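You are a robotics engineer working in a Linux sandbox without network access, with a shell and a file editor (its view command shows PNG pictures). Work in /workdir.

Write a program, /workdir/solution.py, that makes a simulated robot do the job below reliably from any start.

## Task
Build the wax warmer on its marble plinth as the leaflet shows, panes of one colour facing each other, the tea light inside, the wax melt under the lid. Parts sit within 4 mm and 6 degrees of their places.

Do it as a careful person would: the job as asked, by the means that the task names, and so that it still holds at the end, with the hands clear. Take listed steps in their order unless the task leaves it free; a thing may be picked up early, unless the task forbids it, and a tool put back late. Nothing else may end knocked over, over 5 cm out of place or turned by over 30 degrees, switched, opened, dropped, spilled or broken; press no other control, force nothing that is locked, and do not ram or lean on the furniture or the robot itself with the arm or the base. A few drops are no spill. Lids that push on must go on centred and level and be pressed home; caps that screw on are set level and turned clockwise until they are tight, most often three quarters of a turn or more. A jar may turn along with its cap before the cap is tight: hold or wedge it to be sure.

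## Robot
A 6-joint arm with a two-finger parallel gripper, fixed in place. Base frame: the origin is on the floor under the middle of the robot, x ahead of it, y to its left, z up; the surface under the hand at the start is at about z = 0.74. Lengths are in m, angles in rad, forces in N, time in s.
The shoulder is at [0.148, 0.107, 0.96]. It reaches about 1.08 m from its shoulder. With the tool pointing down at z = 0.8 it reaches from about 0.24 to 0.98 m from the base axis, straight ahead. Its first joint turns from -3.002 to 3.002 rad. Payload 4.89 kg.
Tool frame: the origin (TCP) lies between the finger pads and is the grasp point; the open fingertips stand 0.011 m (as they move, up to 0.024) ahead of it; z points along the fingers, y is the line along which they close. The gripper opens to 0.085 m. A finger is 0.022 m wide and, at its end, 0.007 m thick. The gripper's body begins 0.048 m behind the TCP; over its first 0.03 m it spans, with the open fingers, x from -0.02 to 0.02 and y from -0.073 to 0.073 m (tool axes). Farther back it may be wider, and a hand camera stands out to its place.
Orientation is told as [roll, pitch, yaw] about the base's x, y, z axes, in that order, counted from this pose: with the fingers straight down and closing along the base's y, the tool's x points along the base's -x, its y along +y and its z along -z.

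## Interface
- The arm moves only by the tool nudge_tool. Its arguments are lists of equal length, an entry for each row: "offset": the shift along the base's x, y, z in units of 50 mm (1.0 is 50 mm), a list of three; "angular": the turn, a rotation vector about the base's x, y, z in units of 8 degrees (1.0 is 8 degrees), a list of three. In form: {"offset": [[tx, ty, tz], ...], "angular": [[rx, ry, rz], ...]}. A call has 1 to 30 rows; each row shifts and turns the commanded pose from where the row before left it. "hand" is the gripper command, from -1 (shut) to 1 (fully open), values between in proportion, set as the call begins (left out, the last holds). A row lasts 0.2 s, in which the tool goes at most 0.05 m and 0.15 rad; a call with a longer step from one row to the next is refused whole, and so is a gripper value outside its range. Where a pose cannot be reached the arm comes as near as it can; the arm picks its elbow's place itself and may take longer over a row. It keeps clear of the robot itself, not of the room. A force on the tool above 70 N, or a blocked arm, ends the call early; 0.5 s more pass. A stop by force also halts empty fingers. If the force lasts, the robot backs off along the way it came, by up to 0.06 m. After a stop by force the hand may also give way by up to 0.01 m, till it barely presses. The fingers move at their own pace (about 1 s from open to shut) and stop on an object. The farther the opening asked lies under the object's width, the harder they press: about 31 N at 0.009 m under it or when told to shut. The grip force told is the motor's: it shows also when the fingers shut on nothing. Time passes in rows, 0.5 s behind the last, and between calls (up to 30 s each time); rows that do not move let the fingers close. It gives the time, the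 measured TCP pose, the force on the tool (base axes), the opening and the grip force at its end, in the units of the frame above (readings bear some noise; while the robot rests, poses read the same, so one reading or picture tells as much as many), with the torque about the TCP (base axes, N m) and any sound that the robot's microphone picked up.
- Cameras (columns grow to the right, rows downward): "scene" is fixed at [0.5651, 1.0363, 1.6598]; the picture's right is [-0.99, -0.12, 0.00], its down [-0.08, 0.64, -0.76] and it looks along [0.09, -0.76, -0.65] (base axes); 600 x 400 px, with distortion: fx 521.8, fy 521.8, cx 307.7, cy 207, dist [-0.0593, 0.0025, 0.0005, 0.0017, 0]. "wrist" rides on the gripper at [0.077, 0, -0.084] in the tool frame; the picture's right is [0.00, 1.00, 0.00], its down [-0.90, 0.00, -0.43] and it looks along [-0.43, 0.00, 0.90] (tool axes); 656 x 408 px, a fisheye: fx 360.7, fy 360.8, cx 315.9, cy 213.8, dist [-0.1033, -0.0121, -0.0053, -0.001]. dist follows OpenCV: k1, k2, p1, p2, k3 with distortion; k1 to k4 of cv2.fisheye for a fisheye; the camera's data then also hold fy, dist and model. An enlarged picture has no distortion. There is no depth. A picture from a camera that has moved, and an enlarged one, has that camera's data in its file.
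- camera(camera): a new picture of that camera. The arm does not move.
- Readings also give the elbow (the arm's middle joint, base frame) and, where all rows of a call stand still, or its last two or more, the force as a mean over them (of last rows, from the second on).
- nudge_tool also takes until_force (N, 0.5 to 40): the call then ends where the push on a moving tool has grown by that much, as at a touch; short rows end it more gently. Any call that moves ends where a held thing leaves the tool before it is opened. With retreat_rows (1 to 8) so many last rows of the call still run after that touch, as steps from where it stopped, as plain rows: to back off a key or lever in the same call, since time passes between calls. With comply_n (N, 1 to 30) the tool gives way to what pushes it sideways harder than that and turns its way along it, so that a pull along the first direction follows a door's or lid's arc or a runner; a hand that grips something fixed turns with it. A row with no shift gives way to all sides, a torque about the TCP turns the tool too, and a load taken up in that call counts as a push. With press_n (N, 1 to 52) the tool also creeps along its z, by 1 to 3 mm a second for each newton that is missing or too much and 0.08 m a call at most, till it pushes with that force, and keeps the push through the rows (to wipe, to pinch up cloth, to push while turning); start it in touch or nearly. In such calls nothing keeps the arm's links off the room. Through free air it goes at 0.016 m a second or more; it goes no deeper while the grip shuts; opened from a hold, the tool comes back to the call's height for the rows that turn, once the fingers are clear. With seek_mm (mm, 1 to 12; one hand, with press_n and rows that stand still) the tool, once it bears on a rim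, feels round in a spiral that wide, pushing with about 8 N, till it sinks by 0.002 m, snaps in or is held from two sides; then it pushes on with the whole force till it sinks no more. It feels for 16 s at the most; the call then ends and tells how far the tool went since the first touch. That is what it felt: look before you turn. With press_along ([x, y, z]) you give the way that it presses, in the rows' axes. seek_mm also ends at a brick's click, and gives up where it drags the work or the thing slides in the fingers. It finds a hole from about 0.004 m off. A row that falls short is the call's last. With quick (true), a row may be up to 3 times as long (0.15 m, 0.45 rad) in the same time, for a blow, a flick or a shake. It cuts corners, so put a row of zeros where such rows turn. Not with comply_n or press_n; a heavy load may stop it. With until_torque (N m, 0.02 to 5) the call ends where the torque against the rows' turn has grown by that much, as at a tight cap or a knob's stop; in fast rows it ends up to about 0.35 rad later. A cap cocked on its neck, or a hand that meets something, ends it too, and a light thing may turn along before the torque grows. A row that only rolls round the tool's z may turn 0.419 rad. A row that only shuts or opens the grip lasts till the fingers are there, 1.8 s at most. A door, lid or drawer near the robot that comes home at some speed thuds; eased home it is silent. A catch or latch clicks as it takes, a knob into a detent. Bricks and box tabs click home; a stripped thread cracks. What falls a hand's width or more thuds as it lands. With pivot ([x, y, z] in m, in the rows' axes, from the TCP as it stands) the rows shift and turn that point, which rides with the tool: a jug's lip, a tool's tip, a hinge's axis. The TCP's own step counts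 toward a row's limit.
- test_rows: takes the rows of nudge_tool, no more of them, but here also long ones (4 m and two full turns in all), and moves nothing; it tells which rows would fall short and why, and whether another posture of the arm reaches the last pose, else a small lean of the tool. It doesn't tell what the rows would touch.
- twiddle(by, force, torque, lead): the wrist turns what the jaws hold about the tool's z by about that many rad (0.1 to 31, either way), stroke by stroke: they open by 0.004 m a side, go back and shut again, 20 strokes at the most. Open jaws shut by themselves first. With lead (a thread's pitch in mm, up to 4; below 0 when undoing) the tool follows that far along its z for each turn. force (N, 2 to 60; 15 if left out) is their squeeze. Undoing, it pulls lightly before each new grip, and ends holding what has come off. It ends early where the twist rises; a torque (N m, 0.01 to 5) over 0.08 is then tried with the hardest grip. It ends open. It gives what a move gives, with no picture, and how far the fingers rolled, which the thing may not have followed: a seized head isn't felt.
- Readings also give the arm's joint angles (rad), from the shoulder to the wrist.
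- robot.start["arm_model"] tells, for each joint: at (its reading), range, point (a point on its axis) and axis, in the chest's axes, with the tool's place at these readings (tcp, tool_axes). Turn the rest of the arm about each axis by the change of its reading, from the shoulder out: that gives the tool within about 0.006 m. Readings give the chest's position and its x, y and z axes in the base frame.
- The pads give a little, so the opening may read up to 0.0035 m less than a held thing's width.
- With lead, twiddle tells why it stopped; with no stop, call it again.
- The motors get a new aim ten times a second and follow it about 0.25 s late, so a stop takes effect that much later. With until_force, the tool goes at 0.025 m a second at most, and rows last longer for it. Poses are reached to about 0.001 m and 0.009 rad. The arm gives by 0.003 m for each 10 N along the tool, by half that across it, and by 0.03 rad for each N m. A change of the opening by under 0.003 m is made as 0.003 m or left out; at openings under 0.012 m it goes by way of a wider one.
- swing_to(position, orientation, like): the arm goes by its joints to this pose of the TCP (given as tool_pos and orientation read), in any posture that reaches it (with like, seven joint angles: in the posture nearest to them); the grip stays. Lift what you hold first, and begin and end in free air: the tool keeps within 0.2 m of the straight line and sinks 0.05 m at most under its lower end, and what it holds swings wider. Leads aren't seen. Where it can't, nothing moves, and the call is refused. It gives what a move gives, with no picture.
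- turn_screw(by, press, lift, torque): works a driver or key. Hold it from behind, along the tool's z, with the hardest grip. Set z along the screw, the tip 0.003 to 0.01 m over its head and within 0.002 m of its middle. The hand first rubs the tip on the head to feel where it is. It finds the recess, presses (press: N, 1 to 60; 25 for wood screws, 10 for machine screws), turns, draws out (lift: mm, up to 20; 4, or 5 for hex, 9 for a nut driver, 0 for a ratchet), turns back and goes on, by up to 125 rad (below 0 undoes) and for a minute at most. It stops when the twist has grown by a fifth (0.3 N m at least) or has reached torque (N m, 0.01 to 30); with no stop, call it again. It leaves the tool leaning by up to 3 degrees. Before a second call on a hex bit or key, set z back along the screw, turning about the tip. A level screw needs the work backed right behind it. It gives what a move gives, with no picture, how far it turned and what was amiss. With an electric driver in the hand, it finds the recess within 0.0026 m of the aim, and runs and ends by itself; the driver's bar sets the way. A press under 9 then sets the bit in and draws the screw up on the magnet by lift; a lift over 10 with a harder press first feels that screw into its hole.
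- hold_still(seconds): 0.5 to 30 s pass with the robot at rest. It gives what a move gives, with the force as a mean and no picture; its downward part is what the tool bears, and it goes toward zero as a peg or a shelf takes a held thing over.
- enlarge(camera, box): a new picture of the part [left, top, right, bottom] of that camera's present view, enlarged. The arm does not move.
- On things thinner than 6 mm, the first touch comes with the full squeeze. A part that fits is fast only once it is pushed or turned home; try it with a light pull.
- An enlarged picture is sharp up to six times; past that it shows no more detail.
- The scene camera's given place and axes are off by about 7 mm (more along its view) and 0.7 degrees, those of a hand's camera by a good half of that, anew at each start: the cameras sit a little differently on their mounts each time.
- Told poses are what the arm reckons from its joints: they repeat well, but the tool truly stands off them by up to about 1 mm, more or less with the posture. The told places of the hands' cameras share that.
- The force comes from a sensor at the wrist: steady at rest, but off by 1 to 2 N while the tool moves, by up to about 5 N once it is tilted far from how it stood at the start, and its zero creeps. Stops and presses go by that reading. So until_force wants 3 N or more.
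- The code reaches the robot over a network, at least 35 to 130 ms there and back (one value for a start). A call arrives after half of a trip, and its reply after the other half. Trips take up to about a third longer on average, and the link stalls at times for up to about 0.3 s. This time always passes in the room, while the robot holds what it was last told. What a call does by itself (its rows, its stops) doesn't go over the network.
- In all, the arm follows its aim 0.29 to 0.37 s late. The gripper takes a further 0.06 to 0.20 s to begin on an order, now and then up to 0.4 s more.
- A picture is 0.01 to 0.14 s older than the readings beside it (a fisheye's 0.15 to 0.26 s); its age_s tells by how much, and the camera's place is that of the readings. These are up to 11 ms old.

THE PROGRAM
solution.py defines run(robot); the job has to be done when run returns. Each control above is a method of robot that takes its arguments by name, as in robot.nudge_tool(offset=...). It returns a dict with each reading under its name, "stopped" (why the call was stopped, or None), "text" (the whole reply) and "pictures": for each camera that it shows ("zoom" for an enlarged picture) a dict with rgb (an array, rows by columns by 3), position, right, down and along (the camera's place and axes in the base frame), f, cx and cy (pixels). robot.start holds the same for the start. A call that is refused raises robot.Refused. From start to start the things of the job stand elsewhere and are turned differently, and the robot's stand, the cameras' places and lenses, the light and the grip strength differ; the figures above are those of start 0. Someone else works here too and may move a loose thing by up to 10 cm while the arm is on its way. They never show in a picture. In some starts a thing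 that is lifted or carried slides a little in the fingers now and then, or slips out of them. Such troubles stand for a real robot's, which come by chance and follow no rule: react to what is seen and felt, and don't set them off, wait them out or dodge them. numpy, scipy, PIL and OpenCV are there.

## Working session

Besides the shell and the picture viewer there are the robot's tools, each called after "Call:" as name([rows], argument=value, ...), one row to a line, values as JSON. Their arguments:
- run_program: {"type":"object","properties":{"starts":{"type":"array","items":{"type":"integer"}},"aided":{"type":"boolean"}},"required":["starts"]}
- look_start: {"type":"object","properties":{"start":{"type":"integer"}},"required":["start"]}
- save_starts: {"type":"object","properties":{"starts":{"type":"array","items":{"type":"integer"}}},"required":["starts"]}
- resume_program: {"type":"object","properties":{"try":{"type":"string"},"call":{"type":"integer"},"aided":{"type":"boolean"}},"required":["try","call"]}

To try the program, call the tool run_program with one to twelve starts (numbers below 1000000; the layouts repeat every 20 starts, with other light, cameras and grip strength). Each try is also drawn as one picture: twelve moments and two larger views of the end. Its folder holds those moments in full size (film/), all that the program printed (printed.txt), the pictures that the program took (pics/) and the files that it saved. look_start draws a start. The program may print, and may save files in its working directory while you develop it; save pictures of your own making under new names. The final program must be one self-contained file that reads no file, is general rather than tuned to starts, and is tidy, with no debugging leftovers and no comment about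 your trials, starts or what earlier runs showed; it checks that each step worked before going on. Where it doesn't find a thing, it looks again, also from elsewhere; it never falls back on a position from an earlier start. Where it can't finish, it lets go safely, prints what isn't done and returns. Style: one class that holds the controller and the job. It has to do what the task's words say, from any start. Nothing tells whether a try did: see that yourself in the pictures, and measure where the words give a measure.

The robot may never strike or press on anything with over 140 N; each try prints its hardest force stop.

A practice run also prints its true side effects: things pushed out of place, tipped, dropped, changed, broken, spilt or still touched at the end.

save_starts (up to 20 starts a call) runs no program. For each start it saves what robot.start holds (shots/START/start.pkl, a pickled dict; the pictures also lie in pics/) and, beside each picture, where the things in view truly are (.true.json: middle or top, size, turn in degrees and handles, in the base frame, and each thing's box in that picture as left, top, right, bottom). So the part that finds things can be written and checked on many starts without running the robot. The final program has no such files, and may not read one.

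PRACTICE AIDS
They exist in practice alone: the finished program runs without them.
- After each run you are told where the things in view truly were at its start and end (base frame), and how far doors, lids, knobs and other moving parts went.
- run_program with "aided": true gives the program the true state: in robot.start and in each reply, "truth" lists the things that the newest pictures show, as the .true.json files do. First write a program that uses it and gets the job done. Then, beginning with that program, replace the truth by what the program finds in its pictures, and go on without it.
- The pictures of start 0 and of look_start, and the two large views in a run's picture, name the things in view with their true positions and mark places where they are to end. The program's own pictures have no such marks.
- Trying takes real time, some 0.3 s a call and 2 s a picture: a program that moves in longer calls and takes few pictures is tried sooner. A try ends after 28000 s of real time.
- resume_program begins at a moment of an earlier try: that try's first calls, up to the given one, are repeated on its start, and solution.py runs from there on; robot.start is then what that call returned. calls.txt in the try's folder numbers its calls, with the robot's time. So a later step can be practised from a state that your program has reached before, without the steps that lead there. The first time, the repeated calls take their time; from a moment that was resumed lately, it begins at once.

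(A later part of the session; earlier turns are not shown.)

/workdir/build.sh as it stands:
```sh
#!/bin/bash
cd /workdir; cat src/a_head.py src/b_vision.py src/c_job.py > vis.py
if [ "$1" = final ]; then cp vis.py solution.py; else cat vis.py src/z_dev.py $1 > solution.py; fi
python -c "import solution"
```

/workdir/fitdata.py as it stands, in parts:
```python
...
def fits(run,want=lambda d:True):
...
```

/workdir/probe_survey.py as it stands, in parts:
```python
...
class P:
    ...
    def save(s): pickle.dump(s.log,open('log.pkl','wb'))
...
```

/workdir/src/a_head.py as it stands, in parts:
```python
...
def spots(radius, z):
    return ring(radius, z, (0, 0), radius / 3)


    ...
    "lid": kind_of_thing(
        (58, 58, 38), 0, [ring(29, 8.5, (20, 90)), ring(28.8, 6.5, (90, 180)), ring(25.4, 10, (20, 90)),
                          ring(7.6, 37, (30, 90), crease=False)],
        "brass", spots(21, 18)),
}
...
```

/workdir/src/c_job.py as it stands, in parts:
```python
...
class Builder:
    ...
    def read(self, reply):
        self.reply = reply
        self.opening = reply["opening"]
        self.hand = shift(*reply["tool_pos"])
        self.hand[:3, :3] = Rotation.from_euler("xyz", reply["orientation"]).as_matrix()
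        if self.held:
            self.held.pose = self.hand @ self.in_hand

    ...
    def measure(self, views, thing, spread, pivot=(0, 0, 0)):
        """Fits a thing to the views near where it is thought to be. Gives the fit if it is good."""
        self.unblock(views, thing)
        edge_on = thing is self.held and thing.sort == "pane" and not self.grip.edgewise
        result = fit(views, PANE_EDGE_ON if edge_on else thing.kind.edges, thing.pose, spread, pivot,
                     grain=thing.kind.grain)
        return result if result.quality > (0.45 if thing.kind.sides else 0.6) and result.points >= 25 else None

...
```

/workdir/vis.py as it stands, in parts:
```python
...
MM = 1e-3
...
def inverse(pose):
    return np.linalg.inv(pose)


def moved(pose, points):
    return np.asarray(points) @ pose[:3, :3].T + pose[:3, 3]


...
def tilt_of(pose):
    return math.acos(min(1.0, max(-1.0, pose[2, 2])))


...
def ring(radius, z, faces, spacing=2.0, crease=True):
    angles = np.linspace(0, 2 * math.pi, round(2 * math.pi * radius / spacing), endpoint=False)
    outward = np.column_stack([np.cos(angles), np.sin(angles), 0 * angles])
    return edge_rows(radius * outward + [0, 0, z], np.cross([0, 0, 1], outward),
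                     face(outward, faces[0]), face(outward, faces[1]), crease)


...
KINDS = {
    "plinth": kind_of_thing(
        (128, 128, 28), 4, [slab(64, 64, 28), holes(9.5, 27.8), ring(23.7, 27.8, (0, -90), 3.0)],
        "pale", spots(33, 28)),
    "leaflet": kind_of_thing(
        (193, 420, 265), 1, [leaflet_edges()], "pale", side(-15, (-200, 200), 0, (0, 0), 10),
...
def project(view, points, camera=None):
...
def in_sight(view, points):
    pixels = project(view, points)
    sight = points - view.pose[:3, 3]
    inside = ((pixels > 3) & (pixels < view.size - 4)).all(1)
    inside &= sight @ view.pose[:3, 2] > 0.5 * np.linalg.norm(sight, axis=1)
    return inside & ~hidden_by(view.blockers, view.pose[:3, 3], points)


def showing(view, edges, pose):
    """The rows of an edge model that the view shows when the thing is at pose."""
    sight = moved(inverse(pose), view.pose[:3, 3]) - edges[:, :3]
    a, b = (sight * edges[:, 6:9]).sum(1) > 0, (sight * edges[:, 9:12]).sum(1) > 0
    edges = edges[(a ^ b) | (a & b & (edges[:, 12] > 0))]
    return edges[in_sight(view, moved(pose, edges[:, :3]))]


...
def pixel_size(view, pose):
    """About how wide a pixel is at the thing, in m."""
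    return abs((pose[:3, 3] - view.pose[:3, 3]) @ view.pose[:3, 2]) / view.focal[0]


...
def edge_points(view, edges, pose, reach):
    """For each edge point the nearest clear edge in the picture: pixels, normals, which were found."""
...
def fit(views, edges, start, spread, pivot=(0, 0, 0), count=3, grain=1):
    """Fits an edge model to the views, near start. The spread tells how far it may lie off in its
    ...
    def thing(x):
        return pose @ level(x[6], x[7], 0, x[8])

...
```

```bash
cd /workdir && for s in 104 100; do n=$(grep -n "put lid" runs/030_start$s/log.txt | head -1 | cut -d: -f1); sed -n "$n,+34p" runs/030_start$s/log.txt | cut -c1-150; echo; done; grep -h -B3 top_is_askew runs/030_start10[45]/log.txt | grep -E "fit#[0-9]+ 285" | cut -c1-120
```

```text
 494.4 put lid
 498.8   travel [836.3, 21.4, 963.5, -0.1, 0.3, 5.0] cpu 0.1
 498.8   fit#105 285 [8, 1, 22, 0, 1, 0] d [0.2, -0.0, 0.6, -0.0, -0.4, -0.0] q 0.74 n 171
 498.8   fit#106 285 [12, 1, 22, 0, 20, 0] d [0.8, -0.1, 2.5, 0.0, -4.9, 0.0] q 0.81 n 165
 498.8   measure_hold (None, [1.2, -0.1, -47.8, 0.0, -4.9, 0.0]) cpu 0.6
 498.8   fit#107 262 [4, 4, 0, 0, 0, 0] d [0.4, 0.4, 0.0, -0.0, 0.0, -0.0] q 0.88 n 120
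 504.6   settle [-0.5, 0.4, 0.7, -0.1, -0.1, 0.1] cpu 0.0
 505.8   feel (True, 'left', [-1.5, 0.5, 13.8], 'F', [1.2, -0.2, 1.8], [0.01, 0.07, 0.0]) cpu 0.0
 507.4   lower lid False cpu 0.0
 509.2   travel [838.9, 22.3, 954.3, -0.1, 5.0, 4.9] cpu 0.1
 509.2   fit#108 285 [8, 1, 22, 0, 1, 0] d [-1.9, -0.2, -2.2, -0.0, -0.3, -0.0] q 0.68 n 167
 509.2   fit#109 285 [12, 1, 22, 0, 20, 0] d [-1.9, -0.2, -2.2, -0.0, -0.4, -0.0] q 0.68 n 167
 509.2   measure_hold (None, [-0.5, -0.3, -46.2, -0.0, -5.2, -0.0]) cpu 0.6
 509.2   fit#110 262 [4, 4, 0, 0, 0, 0] d [-2.2, 0.3, 0.0, 0.0, 0.0, -0.0] q 0.88 n 117
 514.6   settle [-0.2, 0.1, 0.3, 0.3, 0.1, 0.2] cpu 0.0
 515.9   feel (True, 'left', [-0.8, -0.3, 12.1], 'F', [1.1, -0.1, 1.7], [0.01, 0.11, 0.0]) cpu 0.0
 517.9   lower lid False cpu 0.0
 519.6   travel [839.1, 23.8, 957.0, -0.6, 5.1, 4.8] cpu 0.1
 519.6   fit#111 285 [8, 1, 22, 0, 1, 0] d [0.0, -0.3, -0.2, 0.0, 0.0, -0.0] q 0.71 n 167
 519.6   fit#112 285 [12, 1, 22, 0, 20, 0] d [-0.5, -0.2, -2.4, -0.0, 4.4, 0.0] q 0.73 n 173
 519.6   fit#113 285 [2, 1, 0, 0, 0, 0] d [-0.0, -0.3, -0.0, -0.0, -0.0, -0.0] q 0.68 n 167
 519.6   measure_hold (None, [-0.5, -0.6, -46.2, -0.0, -5.2, -0.0]) cpu 0.8
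 519.6   fit#114 262 [4, 4, 0, 0, 0, 0] d [0.1, 0.1, 0.0, 0.0, 0.0, 0.0] q 0.87 n 110
 525.4   settle [-0.6, -0.1, 0.3, 0.4, 0.0, 0.2] cpu 0.0
 526.8   feel (True, 'left', [-1.7, -0.5, 11.8], 'F', [0.9, 0.0, 1.7], [0.01, 0.08, 0.0]) cpu 0.0
 528.6   lower lid False cpu 0.0
 533.4   settle [0.1, 0.2, -0.0, -0.2, 0.2, 0.1] cpu 0.0
 534.6   feel (True, 'left', [-0.9, 0.2, 11.9], 'F', [0.9, -0.3, 2.2], [0.02, 0.11, -0.01]) cpu 0.0
 536.4   lower lid False cpu 0.0
 538.2   settle [0.0, 0.2, 1.6, 0.2, 0.0, -0.3] cpu 0.0
 539.7   feel (True, 'left', [-0.8, -0.0, 10.8], 'F', [0.9, -0.4, 0.4], [0.04, 0.15, 0.0]) cpu 0.0
 541.5   lower lid False cpu 0.0
 546.2   settle [0.4, 0.1, 1.3, -0.2, -0.0, -0.0] cpu 0.0
 547.4   feel (True, 'left', [-1.3, 0.1, 14.1], 'F', [1.1, -0.2, 2.0], [0.01, 0.16, 0.0]) cpu 0.0
 549.1   lower lid False cpu 0.0

 513.4 put lid
 518.5   travel [625.8, -3.5, 964.7, -0.3, -0.1, -2.2] cpu 0.2
 518.5   fit#111 285 [8, 1, 22, 0, 1, 0] d [-0.2, 0.3, 0.6, 0.0, -0.5, 0.0] q 0.82 n 170
 518.5   fit#112 285 [12, 1, 22, 0, 20, 0] d [0.2, 0.2, 1.0, 0.0, -2.4, 0.0] q 0.86 n 167
 518.5   fit#113 285 [2, 1, 0, 0, 0, 0] d [-0.2, 0.2, 0.0, 0.0, -0.0, 0.0] q 0.81 n 170
 518.5   measure_hold (None, [-0.5, 0.2, -50.9, 0.0, -0.0, 0.0]) cpu 0.8
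 518.5   fit#114 262 [4, 4, 0, 0, 0, 0] d [-0.0, 0.3, 0.0, 0.0, 0.0, -0.0] q 0.97 n 122
 524.3   settle [-0.3, 0.8, 0.3, 0.0, -0.1, 0.2] cpu 0.0
 525.6   feel (True, 'left', [-0.4, 0.8, 13.1], 'F', [0.2, -0.5, 0.4], [0.1, -0.06, -0.01]) cpu 0.0
 527.2   lower lid False cpu 0.0
 529.3   travel [625.7, -3.9, 960.2, 0.0, 0.2, -2.2] cpu 0.0
 529.3   fit#115 285 [8, 1, 22, 0, 1, 0] d [-2.3, -0.6, -1.4, -0.0, 1.5, 0.0] q 0.78 n 169
 529.3   fit#116 285 [12, 1, 22, 0, 20, 0] d [-3.2, -0.7, -3.2, -0.0, 6.1, 0.0] q 0.82 n 176
 529.3   measure_hold (None, [-2.8, -0.4, -48.3, 0.0, 1.5, 0.0]) cpu 0.5
 529.3   fit#117 262 [4, 4, 0, 0, 0, 0] d [-0.7, 0.3, 0.0, 0.0, 0.0, 0.0] q 0.94 n 123
 534.8   settle [-0.4, 0.6, -0.1, -0.3, -0.3, -0.2] cpu 0.0
 536.5   feel (True, 'left', [0.1, 0.7, 8.0], 'F', [-0.1, 0.0, 0.3], [0.0, -0.02, -0.01]) cpu 0.0
 538.3   lower lid False cpu 0.0
 540.5   travel [625.8, -3.0, 962.3, 0.2, -1.3, -2.1] cpu 0.1
 540.5   fit#118 285 [8, 1, 22, 0, 1, 0] d [-0.0, 0.1, -0.3, -0.0, 0.4, 0.0] q 0.81 n 171
 540.5   fit#119 285 [12, 1, 22, 0, 20, 0] d [0.4, 0.2, 1.3, -0.0, -3.1, -0.0] q 0.70 n 169
 540.5   fit#120 285 [2, 1, 0, 0, 0, 0] d [-0.0, 0.2, -0.0, -0.0, 0.0, 0.0] q 0.79 n 170
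 540.5   measure_hold (None, [-2.8, -0.2, -48.3, 0.0, 1.5, 0.0]) cpu 0.8
 540.5   fit#121 262 [4, 4, 0, 0, 0, 0] d [0.1, -0.0, 0.0, -0.0, 0.0, -0.0] q 0.93 n 122
 543.4   settle [0.0, -0.1, -0.1, 0.2, 0.0, -0.1] cpu 0.0
 545.2   feel (True, 'left', [0.2, -0.2, 8.0], 'F', [-0.9, -0.4, 0.7], [0.1, -0.14, 0.0]) cpu 0.0
 547.0   lower lid False cpu 0.0
 551.7   settle [0.5, 0.5, 0.3, 0.2, 0.1, 0.6] cpu 0.0
 553.5   feel (True, 'left', [0.9, -0.0, 8.2], 'F', [-0.2, -0.1, -0.7], [0.01, -0.04, -0.02]) cpu 0.0
 555.4   lower lid False cpu 0.0
 560.0   settle [0.9, 1.1, -0.2, 0.3, -0.3, 0.2] cpu 0.0
 562.0   feel (True, 'left', [1.1, 0.6, 7.4], 'F', [0.2, -0.1, -0.7], [0.03, 0.04, -0.01]) cpu 0.0
 563.9   lower lid False cpu 0.0
 568.5   settle [0.4, -0.9, 0.4, -0.0, -0.0, -0.1] cpu 0.0
 569.8   feel (True, 'left', [0.5, -0.8, 12.7], 'F', [-0.2, 0.1, 0.0], [-0.01, -0.02, -0.02]) cpu 0.0

 638.6   fit#125 285 [6, 6, 0, 0, 0, 0] d [-0.6, -0.3, -0.0, -0.0, 0.0, 0.0] q 0.53 n 674
 668.2   fit#128 285 [6, 6, 0, 0, 0, 0] d [1.0, -1.0, -0.0, 0.0, -0.0, -0.0] q 0.56 n 688
 699.3   fit#132 285 [6, 6, 0, 0, 0, 0] d [-0.0, 1.8, -0.0, -0.0, 0.0, -0.0] q 0.57 n 666
 728.8   fit#135 285 [6, 6, 0, 0, 0, 0] d [-2.0, -0.0, -0.0, -0.0, 0.0, -0.0] q 0.63 n 666
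 759.7   fit#139 285 [6, 6, 0, 0, 0, 0] d [0.7, 1.8, 0.0, -0.0, 0.0, -0.0] q 0.53 n 666
 789.8   fit#142 285 [6, 6, 0, 0, 0, 0] d [-0.7, 1.6, -0.0, 0.0, -0.0, -0.0] q 0.44 n 667
 821.0   fit#146 285 [6, 6, 0, 0, 0, 0] d [0.7, -1.1, -0.0, -0.0, 0.0, -0.0] q 0.55 n 670
 543.2   fit#119 285 [6, 6, 0, 0, 0, 0] d [1.5, 0.4, 0.0, 0.0, 0.0, 0.0] q 0.58 n 653
 572.9   fit#122 285 [6, 6, 0, 0, 0, 0] d [2.0, -1.9, -0.0, -0.0, -0.0, 0.0] q 0.56 n 662
 602.9   fit#125 285 [6, 6, 0, 0, 0, 0] d [-1.5, 0.5, 0.0, 0.0, -0.0, 0.0] q 0.60 n 653
 632.7   fit#128 285 [6, 6, 0, 0, 0, 0] d [0.8, 1.5, -0.0, 0.0, -0.0, 0.0] q 0.56 n 657
 664.1   fit#132 285 [6, 6, 0, 0, 0, 0] d [1.5, -2.2, -0.0, -0.0, -0.0, 0.0] q 0.52 n 653
 695.1   fit#136 285 [6, 6, 0, 0, 0, 0] d [2.2, -0.9, 0.0, -0.0, -0.0, 0.0] q 0.55 n 658
```

```bash
cd /workdir && cat > l1.py <<'E'
import pickle,glob,json,sys,numpy as np,cv2
from PIL import Image
from vis import *
def load(run):
    S=pickle.load(open(f'runs/{run}/fits.pkl','rb')); P={}
    for f in sorted(glob.glob(f'runs/{run}/pics/*zoom*.png')):
        rgb=np.array(Image.open(f).convert('RGB')); P[int(rgb.sum())]=rgb
    return S,P
def mk(d,P):
    rgb=P.get(d['key'])
    if rgb is None: return None
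    v=Record(**d); v.rgb=rgb; v.smooth_rgb=cv2.blur(rgb,(3,3)); v.fields={}
    v.image=np.log(rgb.astype(np.float32)+14)@np.array([[1/3,1,0],[1/3,-1,0.7],[1/3,0,-0.7]],np.float32); return v
def tile(v,edges,pose,size=480,dots=True):
    px=project(v,moved(pose,edges[:,:3])); c=(px.min(0)+px.max(0))/2; h=(px.max(0)-px.min(0)).max()*0.58; k=size/2/h
    M=np.array([[k,0,size/2-k*c[0]],[0,k,size/2-k*c[1]]]); im=cv2.warpAffine(v.rgb,M,(size,size),flags=cv2.INTER_CUBIC)
    im=(255*(im/255.)**0.7).astype(np.uint8)
    if dots:
        for u,w in (project(v,moved(pose,showing(v,edges,pose)[:,:3]))-c)*k+size/2: cv2.circle(im,(int(u*8),int(w*8)),9,(0,255,255),-1,cv2.LINE_AA,3)
    return im
if __name__=='__main__':
    S,P=load('030_start100'); print(len(P))
    k=[i for i,s in enumerate(S) if len(s['edges'])==285 and len(s['views'])>2][0]
    T=[tile(mk(d,P),KINDS['lid'].edges,S[k]['pose']) for d in S[k]['views'] if mk(d,P)]
    for j in (113,109,110):
        if len(S[j]['edges'])==285 and mk(S[j]['views'][0],P): T.append(tile(mk(S[j]['views'][0],P),KINDS['lid'].edges,S[j]['pose']))
    T=(T+[T[0]*0]*6)[:6]
    Image.fromarray(np.vstack([np.hstack(T[:3]),np.hstack(T[3:])])).save('v30.png')
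E
python l1.py
```

```text
76
```

View /workdir/v30.png

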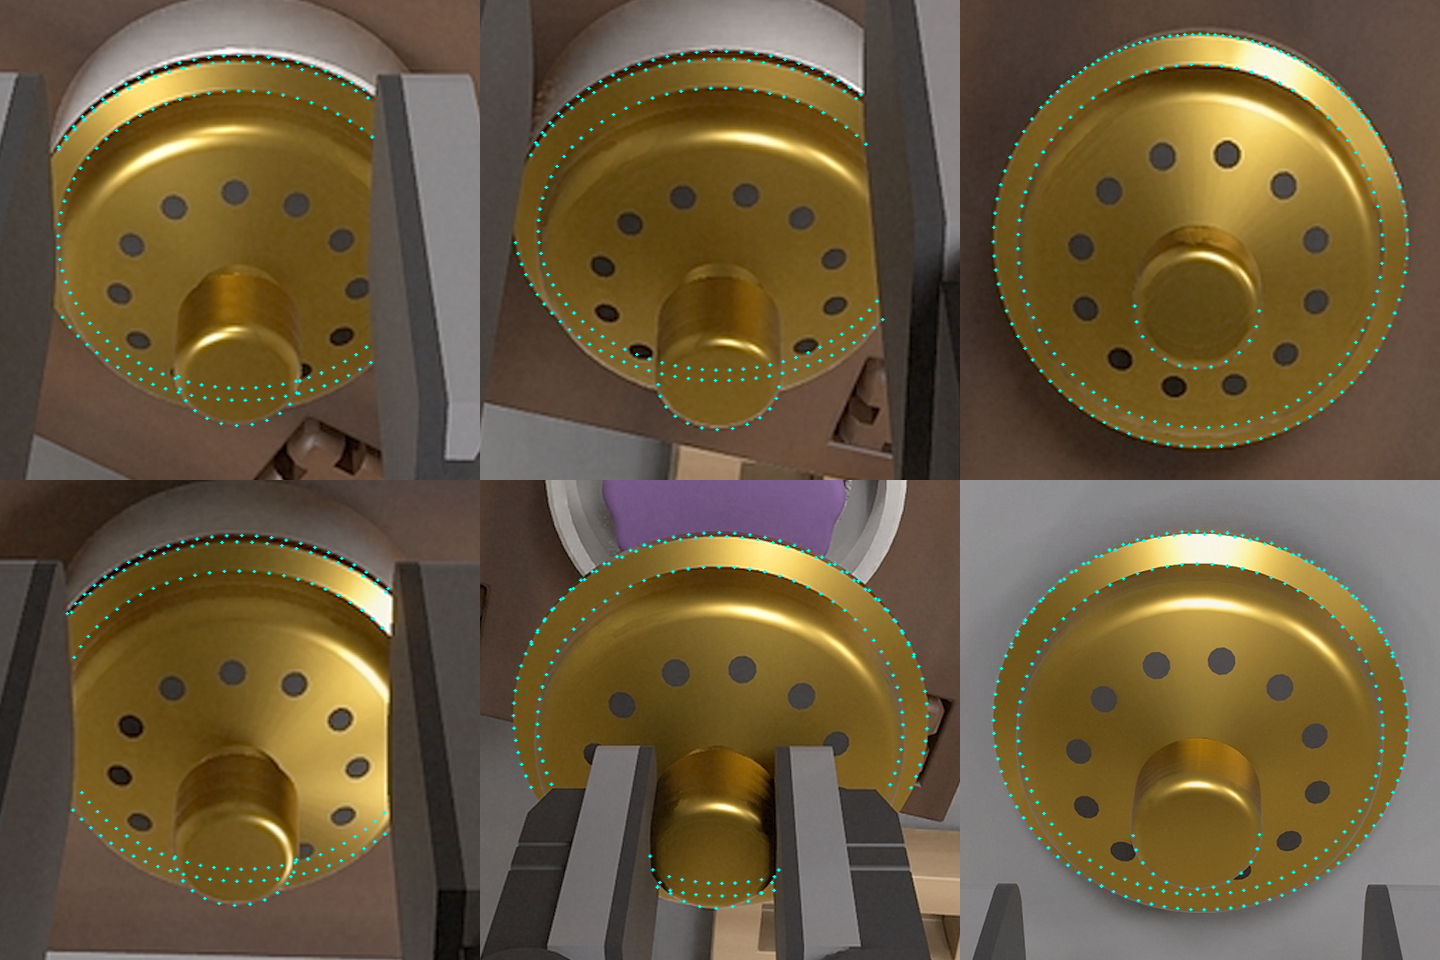

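```bash
cd /workdir && cat > l2.py <<'E'
from l1 import *
R=np.arange(4,31,0.2); Z=np.arange(4,41,0.2); near=np.zeros((len(Z),len(R))); far=near.copy(); nn=near.copy(); nf=near.copy()
for run in ('030_start100','030_start104','030_start105','030_start106'):
    S,P=load(run)
    for s in [s for s in S if len(s['edges'])==285 and len(s['views'])>2][:3]:
        for d in s['views']:
            v=mk(d,P)
            if v is None: continue
            pose=s['pose']; eye=moved(inverse(pose),v.pose[:3,3]); a0=math.atan2(eye[1],eye[0])
            g=cv2.GaussianBlur(v.image,(0,0),1.0); mag=np.sqrt((cv2.Sobel(g,cv2.CV_32F,1,0)**2+cv2.Sobel(g,cv2.CV_32F,0,1)**2).sum(2))/8
            for acc,cnt,mid in ((near,nn,0),(far,nf,math.pi)):
                for a in a0+mid+np.linspace(-1.4,1.4,21):
                    rr,zz=np.meshgrid(R,Z); pts=moved(pose,np.c_[rr.ravel()*math.cos(a),rr.ravel()*math.sin(a),zz.ravel()]*MM)
                    ok=in_sight(v,pts); px=project(v,pts)
                    val=np.minimum(map_coordinates(mag,[px[:,1],px[:,0]],order=1,mode='nearest'),0.04)
                    acc+=(val*ok).reshape(rr.shape); cnt+=ok.reshape(rr.shape)
from scipy.ndimage import maximum_filter
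out=[]
for name,m in (('near',near/(nn+1)),('far',far/(nf+1))):
    pk=np.argwhere((m==maximum_filter(m,7))&(m>0.5*m.max()))
    print(name,[(round(R[j],1),round(Z[i],1),round(m[i,j],3)) for i,j in sorted(pk.tolist(),key=lambda p:-m[p[0],p[1]])[:12]])
    out.append(cv2.applyColorMap(cv2.resize((255*m[::-1]/m.max()).astype(np.uint8),None,fx=3,fy=3),cv2.COLORMAP_INFERNO))
cv2.imwrite('v31.png',np.hstack(out))
E
python l2.py
```

```text
near [(np.float64(29.6), np.float64(7.4), np.float64(0.04)), (np.float64(24.0), np.float64(14.6), np.float64(0.04)), (np.float64(7.4), np.float64(35.0), np.float64(0.04)), (np.float64(7.4), np.float64(25.4), np.float64(0.04)), (np.float64(4.0), np.float64(19.6), np.float64(0.039)), (np.float64(25.6), np.float64(10.0), np.float64(0.039)), (np.float64(25.4), np.float64(16.8), np.float64(0.039)), (np.float64(24.6), np.float64(8.4), np.float64(0.039)), (np.float64(8.0), np.float64(39.0), np.float64(0.039)), (np.float64(7.0), np.float64(37.6), np.float64(0.039)), (np.float64(27.0), np.float64(4.0), np.float64(0.039)), (np.float64(27.0), np.float64(4.2), np.float64(0.039))]
far [(np.float64(7.0), np.float64(36.8), np.float64(0.04)), (np.float64(8.2), np.float64(36.2), np.float64(0.04)), (np.float64(8.4), np.float64(35.4), np.float64(0.04)), (np.float64(22.6), np.float64(19.0), np.float64(0.038)), (np.float64(24.6), np.float64(16.6), np.float64(0.038)), (np.float64(27.0), np.float64(13.4), np.float64(0.037)), (np.float64(29.4), np.float64(4.0), np.float64(0.035)), (np.float64(8.0), np.float64(20.8), np.float64(0.034)), (np.float64(11.0), np.float64(32.8), np.float64(0.034)), (np.float64(12.8), np.float64(30.6), np.float64(0.034)), (np.float64(27.4), np.float64(4.8), np.float64(0.033)), (np.float64(18.4), np.float64(8.8), np.float64(0.033))]
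```

View /workdir/v31.png

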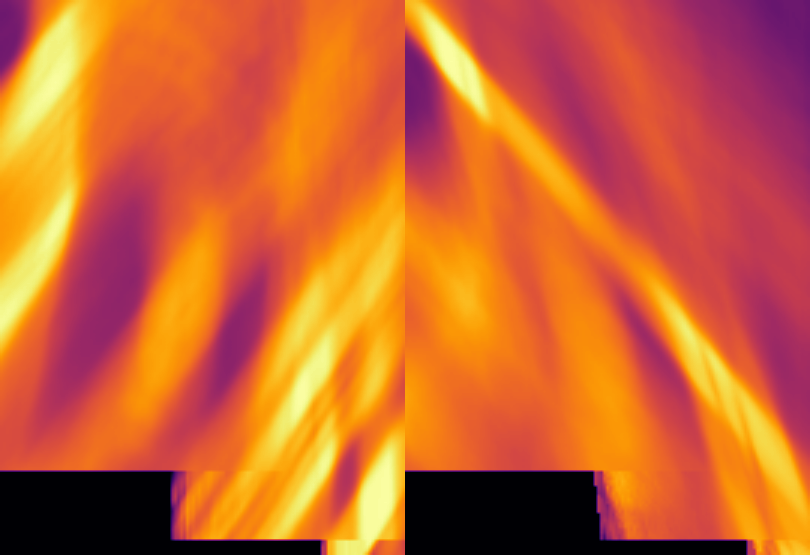

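```bash
cd /workdir && cat > l3.py <<'E'
from l1 import *
import os
if not os.path.exists('lidviews.pkl'):
    D=[]
    for run in sorted(glob.glob('runs/02[569]_start*')+glob.glob('runs/030_start*')):
        run=run[5:]
        try: S,P=load(run)
        except Exception: continue
        seen=set(); first=True
        for i,s in enumerate(S):
            if len(s['edges'])!=285: continue
            w=s['where']; tag='hold' if 'measure_hold' in w else 'multi' if 'top_is_askew' in w or 'tia' in w else 'spot' if 'spot' in w else 'seat' if 'is_seated' in w else None
            key=s['views'][0]['key']
            if not tag or key in seen or key not in P: continue
            seen.add(key)
            if tag=='hold' and not first: tag='again'
            if tag=='hold': first=False
            if tag in('multi','seat','spot') and sum(d['tag']==tag and d['run']==run for d in D)>=1: continue
            D.append(dict(run=run,i=i,tag=tag,start=s['start'],pose=s['pose'],a=s['a'],views=[dict(d,jpg=cv2.imencode('.png',P[d['key']])[1]) for d in s['views']]))
    pickle.dump(D,open('lidviews.pkl','wb'))
D=pickle.load(open('lidviews.pkl','rb'))
def views(d): return [mk(v,{v['key']:cv2.imdecode(v['jpg'],1)}) for v in d['views']]
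base=[ring(28.8, 6.5, (90, 180)), ring(7.6, 37, (30, 90), crease=False)]
M={'A':KINDS['lid'].edges if 0 else np.vstack(base+[ring(29, 8.5, (20, 90)),ring(25.4, 10, (20, 90))]),
 'B':np.vstack(base+[ring(29, 8.5, (48, 90)),ring(25.4, 10, (72, 72)),ring(7.7,25.5,(85,85),0.7)]),
 'C':np.vstack([ring(28.8, 6.5, (90, 180)), ring(7.6, 37, (30, 90),0.7, crease=False),ring(29, 8.5, (48, 90)),ring(25.4, 10, (72, 72)),ring(7.7,25.5,(85,85),0.7),ring(23.3,17.5,(15,48),crease=False)])}
def test(M,step=1):
    R={}
    for d in D[::step]:
        if d['tag']=='again': continue
        V=views(d)
        for n,E in M.items():
            if d['tag']=='hold': r=fit(V,E,d['start'],(12,1,22,0,20,0),*d['a'][:1])
            else: r=fit(V,E,d['pose'],(3,3,0,0,0,0),count=1)
            o=inverse(d['start'] if d['tag']=='hold' else d['pose'])@r.pose
            R.setdefault((d['tag'],n),[]).append([r.quality,r.points,o[0,3]*1e3,o[2,3]*1e3,math.degrees(math.asin(o[0,2]))])
    for k in sorted(R):
        a=np.array(R[k]); print(k,len(a),'q min %.2f med %.2f n %d'%(a[:,0].min(),np.median(a[:,0]),np.median(a[:,1])),'x,z,tilt pct',np.percentile(a[:,2:],[10,50,90],axis=0).T.round(1).tolist())
if __name__=='__main__': test(M)
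E
python l3.py
```

```text
('hold', 'A') 39 q min 0.70 med 0.83 n 167 x,z,tilt pct [[-0.2, 0.1, 0.5], [0.7, 1.0, 1.9], [-3.1, -2.0, -1.3]]
('hold', 'B') 39 q min 0.77 med 0.85 n 191 x,z,tilt pct [[-0.5, -0.0, 0.3], [0.1, 0.9, 1.3], [-2.1, -1.0, -0.1]]
('hold', 'C') 39 q min 0.77 med 0.86 n 214 x,z,tilt pct [[-0.2, 0.1, 0.5], [-0.1, 0.5, 1.1], [-2.2, -1.1, -0.3]]
('multi', 'A') 4 q min 0.53 med 0.63 n 666 x,z,tilt pct [[-0.0, 0.0, 0.0], [-0.0, 0.0, 0.0], [-0.0, -0.0, 0.0]]
('multi', 'B') 4 q min 0.58 med 0.67 n 678 x,z,tilt pct [[-0.0, -0.0, 0.0], [-0.0, 0.0, 0.0], [-0.0, 0.0, 0.0]]
('multi', 'C') 4 q min 0.56 med 0.62 n 797 x,z,tilt pct [[-0.0, -0.0, 0.0], [-0.0, 0.0, 0.0], [-0.0, 0.0, 0.0]]
('seat', 'A') 39 q min 0.75 med 0.87 n 217 x,z,tilt pct [[-0.0, -0.0, 0.0], [0.0, 0.0, 0.0], [-0.0, -0.0, 0.0]]
('seat', 'B') 39 q min 0.87 med 0.97 n 221 x,z,tilt pct [[0.0, 0.0, 0.0], [0.0, 0.0, 0.0], [-0.0, 0.0, 0.0]]
('seat', 'C') 39 q min 0.87 med 0.97 n 245 x,z,tilt pct [[0.0, 0.0, 0.0], [0.0, 0.0, 0.0], [-0.0, 0.0, 0.0]]
('spot', 'A') 39 q min 0.72 med 0.82 n 218 x,z,tilt pct [[-0.0, 0.0, 0.0], [0.0, 0.0, 0.0], [-0.0, -0.0, -0.0]]
('spot', 'B') 39 q min 0.82 med 0.93 n 223 x,z,tilt pct [[0.0, 0.0, 0.0], [0.0, 0.0, 0.0], [-0.0, -0.0, 0.0]]
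('spot', 'C') 39 q min 0.82 med 0.94 n 247 x,z,tilt pct [[0.0, 0.0, 0.1], [0.0, 0.0, 0.0], [-0.0, 0.0, 0.0]]
```

```bash
cd /workdir && cat > l4.py <<'E'
from l3 import *
spec=[(28.8,6.5,(90,180),2,True),(7.6,37,(30,90),0.7,False),(29,8.5,(48,90),2,True),(25.4,10,(72,72),2,True),(7.7,25.5,(85,85),0.7,True)]
rows=[[] for _ in spec]
E=np.vstack([ring(*s) for s in spec])
for d in D:
    if d['tag'] not in('spot','seat','multi'): continue
    for v in views(d):
        pose=fit([v],E,d['pose'],(2,2,0,0,0,0),count=1).pose
        for k,s in enumerate(spec):
            e=showing(v,ring(*s),pose)
            if len(e)<3: continue
            size=pixel_size(v,pose); t,n,f=edge_points(v,e,pose,0.6*MM/size); p0=project(v,moved(pose,e[:,:3]))
            rad=e[:,:3]*[1,1,0]; rad/=np.linalg.norm(rad,axis=1)[:,None]
            J=[((project(v,moved(pose,e[:,:3]+w*MM))-p0)*n).sum(1) for w in (rad,np.array([0,0,1.]))]
            rows[k].append(np.c_[J[0],J[1],((t-p0)*n).sum(1)][f]*size/MM)
for s,r in zip(spec,rows):
    r=np.vstack(r); x=least_squares(lambda x:r[:,:2]@x-r[:,2],[0,0],loss='cauchy',f_scale=0.12).x
    print(s[:2],len(r),x.round(2),'mad',np.median(abs(r[:,:2]@x-r[:,2])).round(2))
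E
python l4.py
```

```text
(28.8, 6.5) 3070 [0.07 0.11] mad 0.08
(7.6, 37) 3302 [ 0.12 -0.14] mad 0.08
(29, 8.5) 7784 [0.02 0.06] mad 0.06
(25.4, 10) 4397 [0.11 0.19] mad 0.07
(7.7, 25.5) 3360 [0.26 0.88] mad 0.06
```

```bash
cd /workdir && cat > l5.py <<'E'
from l3 import *
def model(kb,sp=0.7): return np.vstack([ring(28.9, 6.6, (90, 180)), ring(7.7, 36.9, (30, 90),sp, crease=False),ring(29, 8.5, (48, 90)),ring(25.5, 10.2, (72, 72)),ring(*kb,(85,85),sp)])
M={'D':model((7.9,26.3)),'E':model((7.9,26.3),1.2)}
test(M)
# the tilted holds of the probe: tilt in the room (degrees) by a free fit
for d in D:
    if d['tag']=='again' and d['run'][:3]=='030':
        V=views(d); print(d['run'],d['i'],[(round(math.degrees(tilt_of(r.pose)),1),round(r.quality,2)) for r in (fit(V,M['D'],d['start'],sp,*d['a'][:1]) for sp in ((12,1,22,0,20,0),(8,1,22,0,1,0)))])
E
python l5.py
```

```text
('hold', 'D') 39 q min 0.80 med 0.86 n 213 x,z,tilt pct [[-0.2, 0.3, 0.5], [-0.0, 0.5, 1.2], [-2.3, -1.7, -0.1]]
('hold', 'E') 39 q min 0.79 med 0.87 n 184 x,z,tilt pct [[-0.2, 0.2, 0.7], [0.2, 0.7, 1.4], [-2.5, -1.7, -0.4]]
('multi', 'D') 4 q min 0.59 med 0.69 n 779 x,z,tilt pct [[-0.0, 0.0, 0.0], [-0.0, -0.0, -0.0], [-0.0, -0.0, 0.0]]
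('multi', 'E') 4 q min 0.60 med 0.71 n 656 x,z,tilt pct [[0.0, 0.0, 0.0], [-0.0, -0.0, 0.0], [-0.0, -0.0, 0.0]]
('seat', 'D') 39 q min 0.89 med 0.98 n 247 x,z,tilt pct [[0.0, 0.0, 0.0], [-0.0, -0.0, 0.0], [-0.0, -0.0, -0.0]]
('seat', 'E') 39 q min 0.89 med 0.99 n 215 x,z,tilt pct [[0.0, 0.0, 0.0], [-0.0, 0.0, 0.0], [-0.0, -0.0, -0.0]]
('spot', 'D') 39 q min 0.88 med 0.94 n 248 x,z,tilt pct [[-0.0, 0.0, 0.1], [-0.0, 0.0, 0.0], [-0.0, -0.0, -0.0]]
('spot', 'E') 39 q min 0.88 med 0.94 n 217 x,z,tilt pct [[0.0, 0.0, 0.0], [-0.0, 0.0, 0.0], [-0.0, -0.0, -0.0]]
030_start100 115 [(6.6, 0.92), (1.7, 0.79)]
030_start100 118 [(4.9, 0.88), (0.3, 0.8)]
030_start104 108 [(3.8, 0.71), (0.7, 0.69)]
030_start104 111 [(3.6, 0.72), (0.4, 0.7)]
030_start104 115 [(1.1, 0.9), (1.0, 0.91)]
030_start104 118 [(0.6, 0.83), (0.4, 0.83)]
030_start105 109 [(0.3, 0.77), (0.2, 0.76)]
030_start105 113 [(3.1, 0.86), (1.0, 0.8)]
030_start106 106 [(0.4, 0.82), (0.3, 0.83)]
```

```bash
cd /workdir && python - <<'E'
p='src/a_head.py'; s=open(p).read()
s=s.replace('''        (58, 58, 38), 0, [ring(29, 8.5, (20, 90)), ring(28.8, 6.5, (90, 180)), ring(25.4, 10, (20, 90)),
                          ring(7.6, 37, (30, 90), crease=False)],
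        "brass", spots(21, 18)),''','''        (58, 58, 38), 0, [ring(29, 8.5, (48, 90)), ring(28.9, 6.6, (90, 180)), ring(25.5, 10.2, (72, 72)),
                          ring(7.9, 26.3, (85, 85), 1.2), ring(7.7, 36.9, (30, 90), 1.2, crease=False)],
        "brass", spots(21, 18), coarse=np.vstack([ring(29, 8.5, (0, 90)), ring(25.4, 10, (0, 90)), spots(7.6, 37)])),''')
open(p,'w').write(s)
p='src/c_job.py'; s=open(p).read()
s=s.replace('''        """Fits a thing to the views near where it is thought to be. Gives the fit if it is good."""
''','''        """Fits a thing to the views near where it is thought to be. Gives the fit if it is good; several
        views need not agree as closely as one."""
''')
s=s.replace('''                     grain=thing.kind.grain)
        return result if''','''                     grain=thing.kind.grain if len(views) == 1 else 2)
        return result if''')
open(p,'w').write(s)
E
sed -i 's/        "brass", spots(21, 18), coarse=np.vstack(\[ring(29, 8.5, (0, 90)), ring(25.4, 10, (0, 90)), spots(7.6, 37)\])),/        "brass", spots(21, 18),\n        coarse=np.vstack([ring(29, 8.5, (0, 90)), ring(25.4, 10, (0, 90)), ring(7.6, 37, (0, 90))])),/' src/a_head.py; grep -n -A5 '"lid": kind' src/a_head.py; ./build.sh src/p7.py
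```

```text
290:    "lid": kind_of_thing(
291-        (58, 58, 38), 0, [ring(29, 8.5, (48, 90)), ring(28.9, 6.6, (90, 180)), ring(25.5, 10.2, (72, 72)),
292-                          ring(7.9, 26.3, (85, 85), 1.2), ring(7.7, 36.9, (30, 90), 1.2, crease=False)],
293-        "brass", spots(21, 18),
294-        coarse=np.vstack([ring(29, 8.5, (0, 90)), ring(25.4, 10, (0, 90)), ring(7.6, 37, (0, 90))])),
295-}
```

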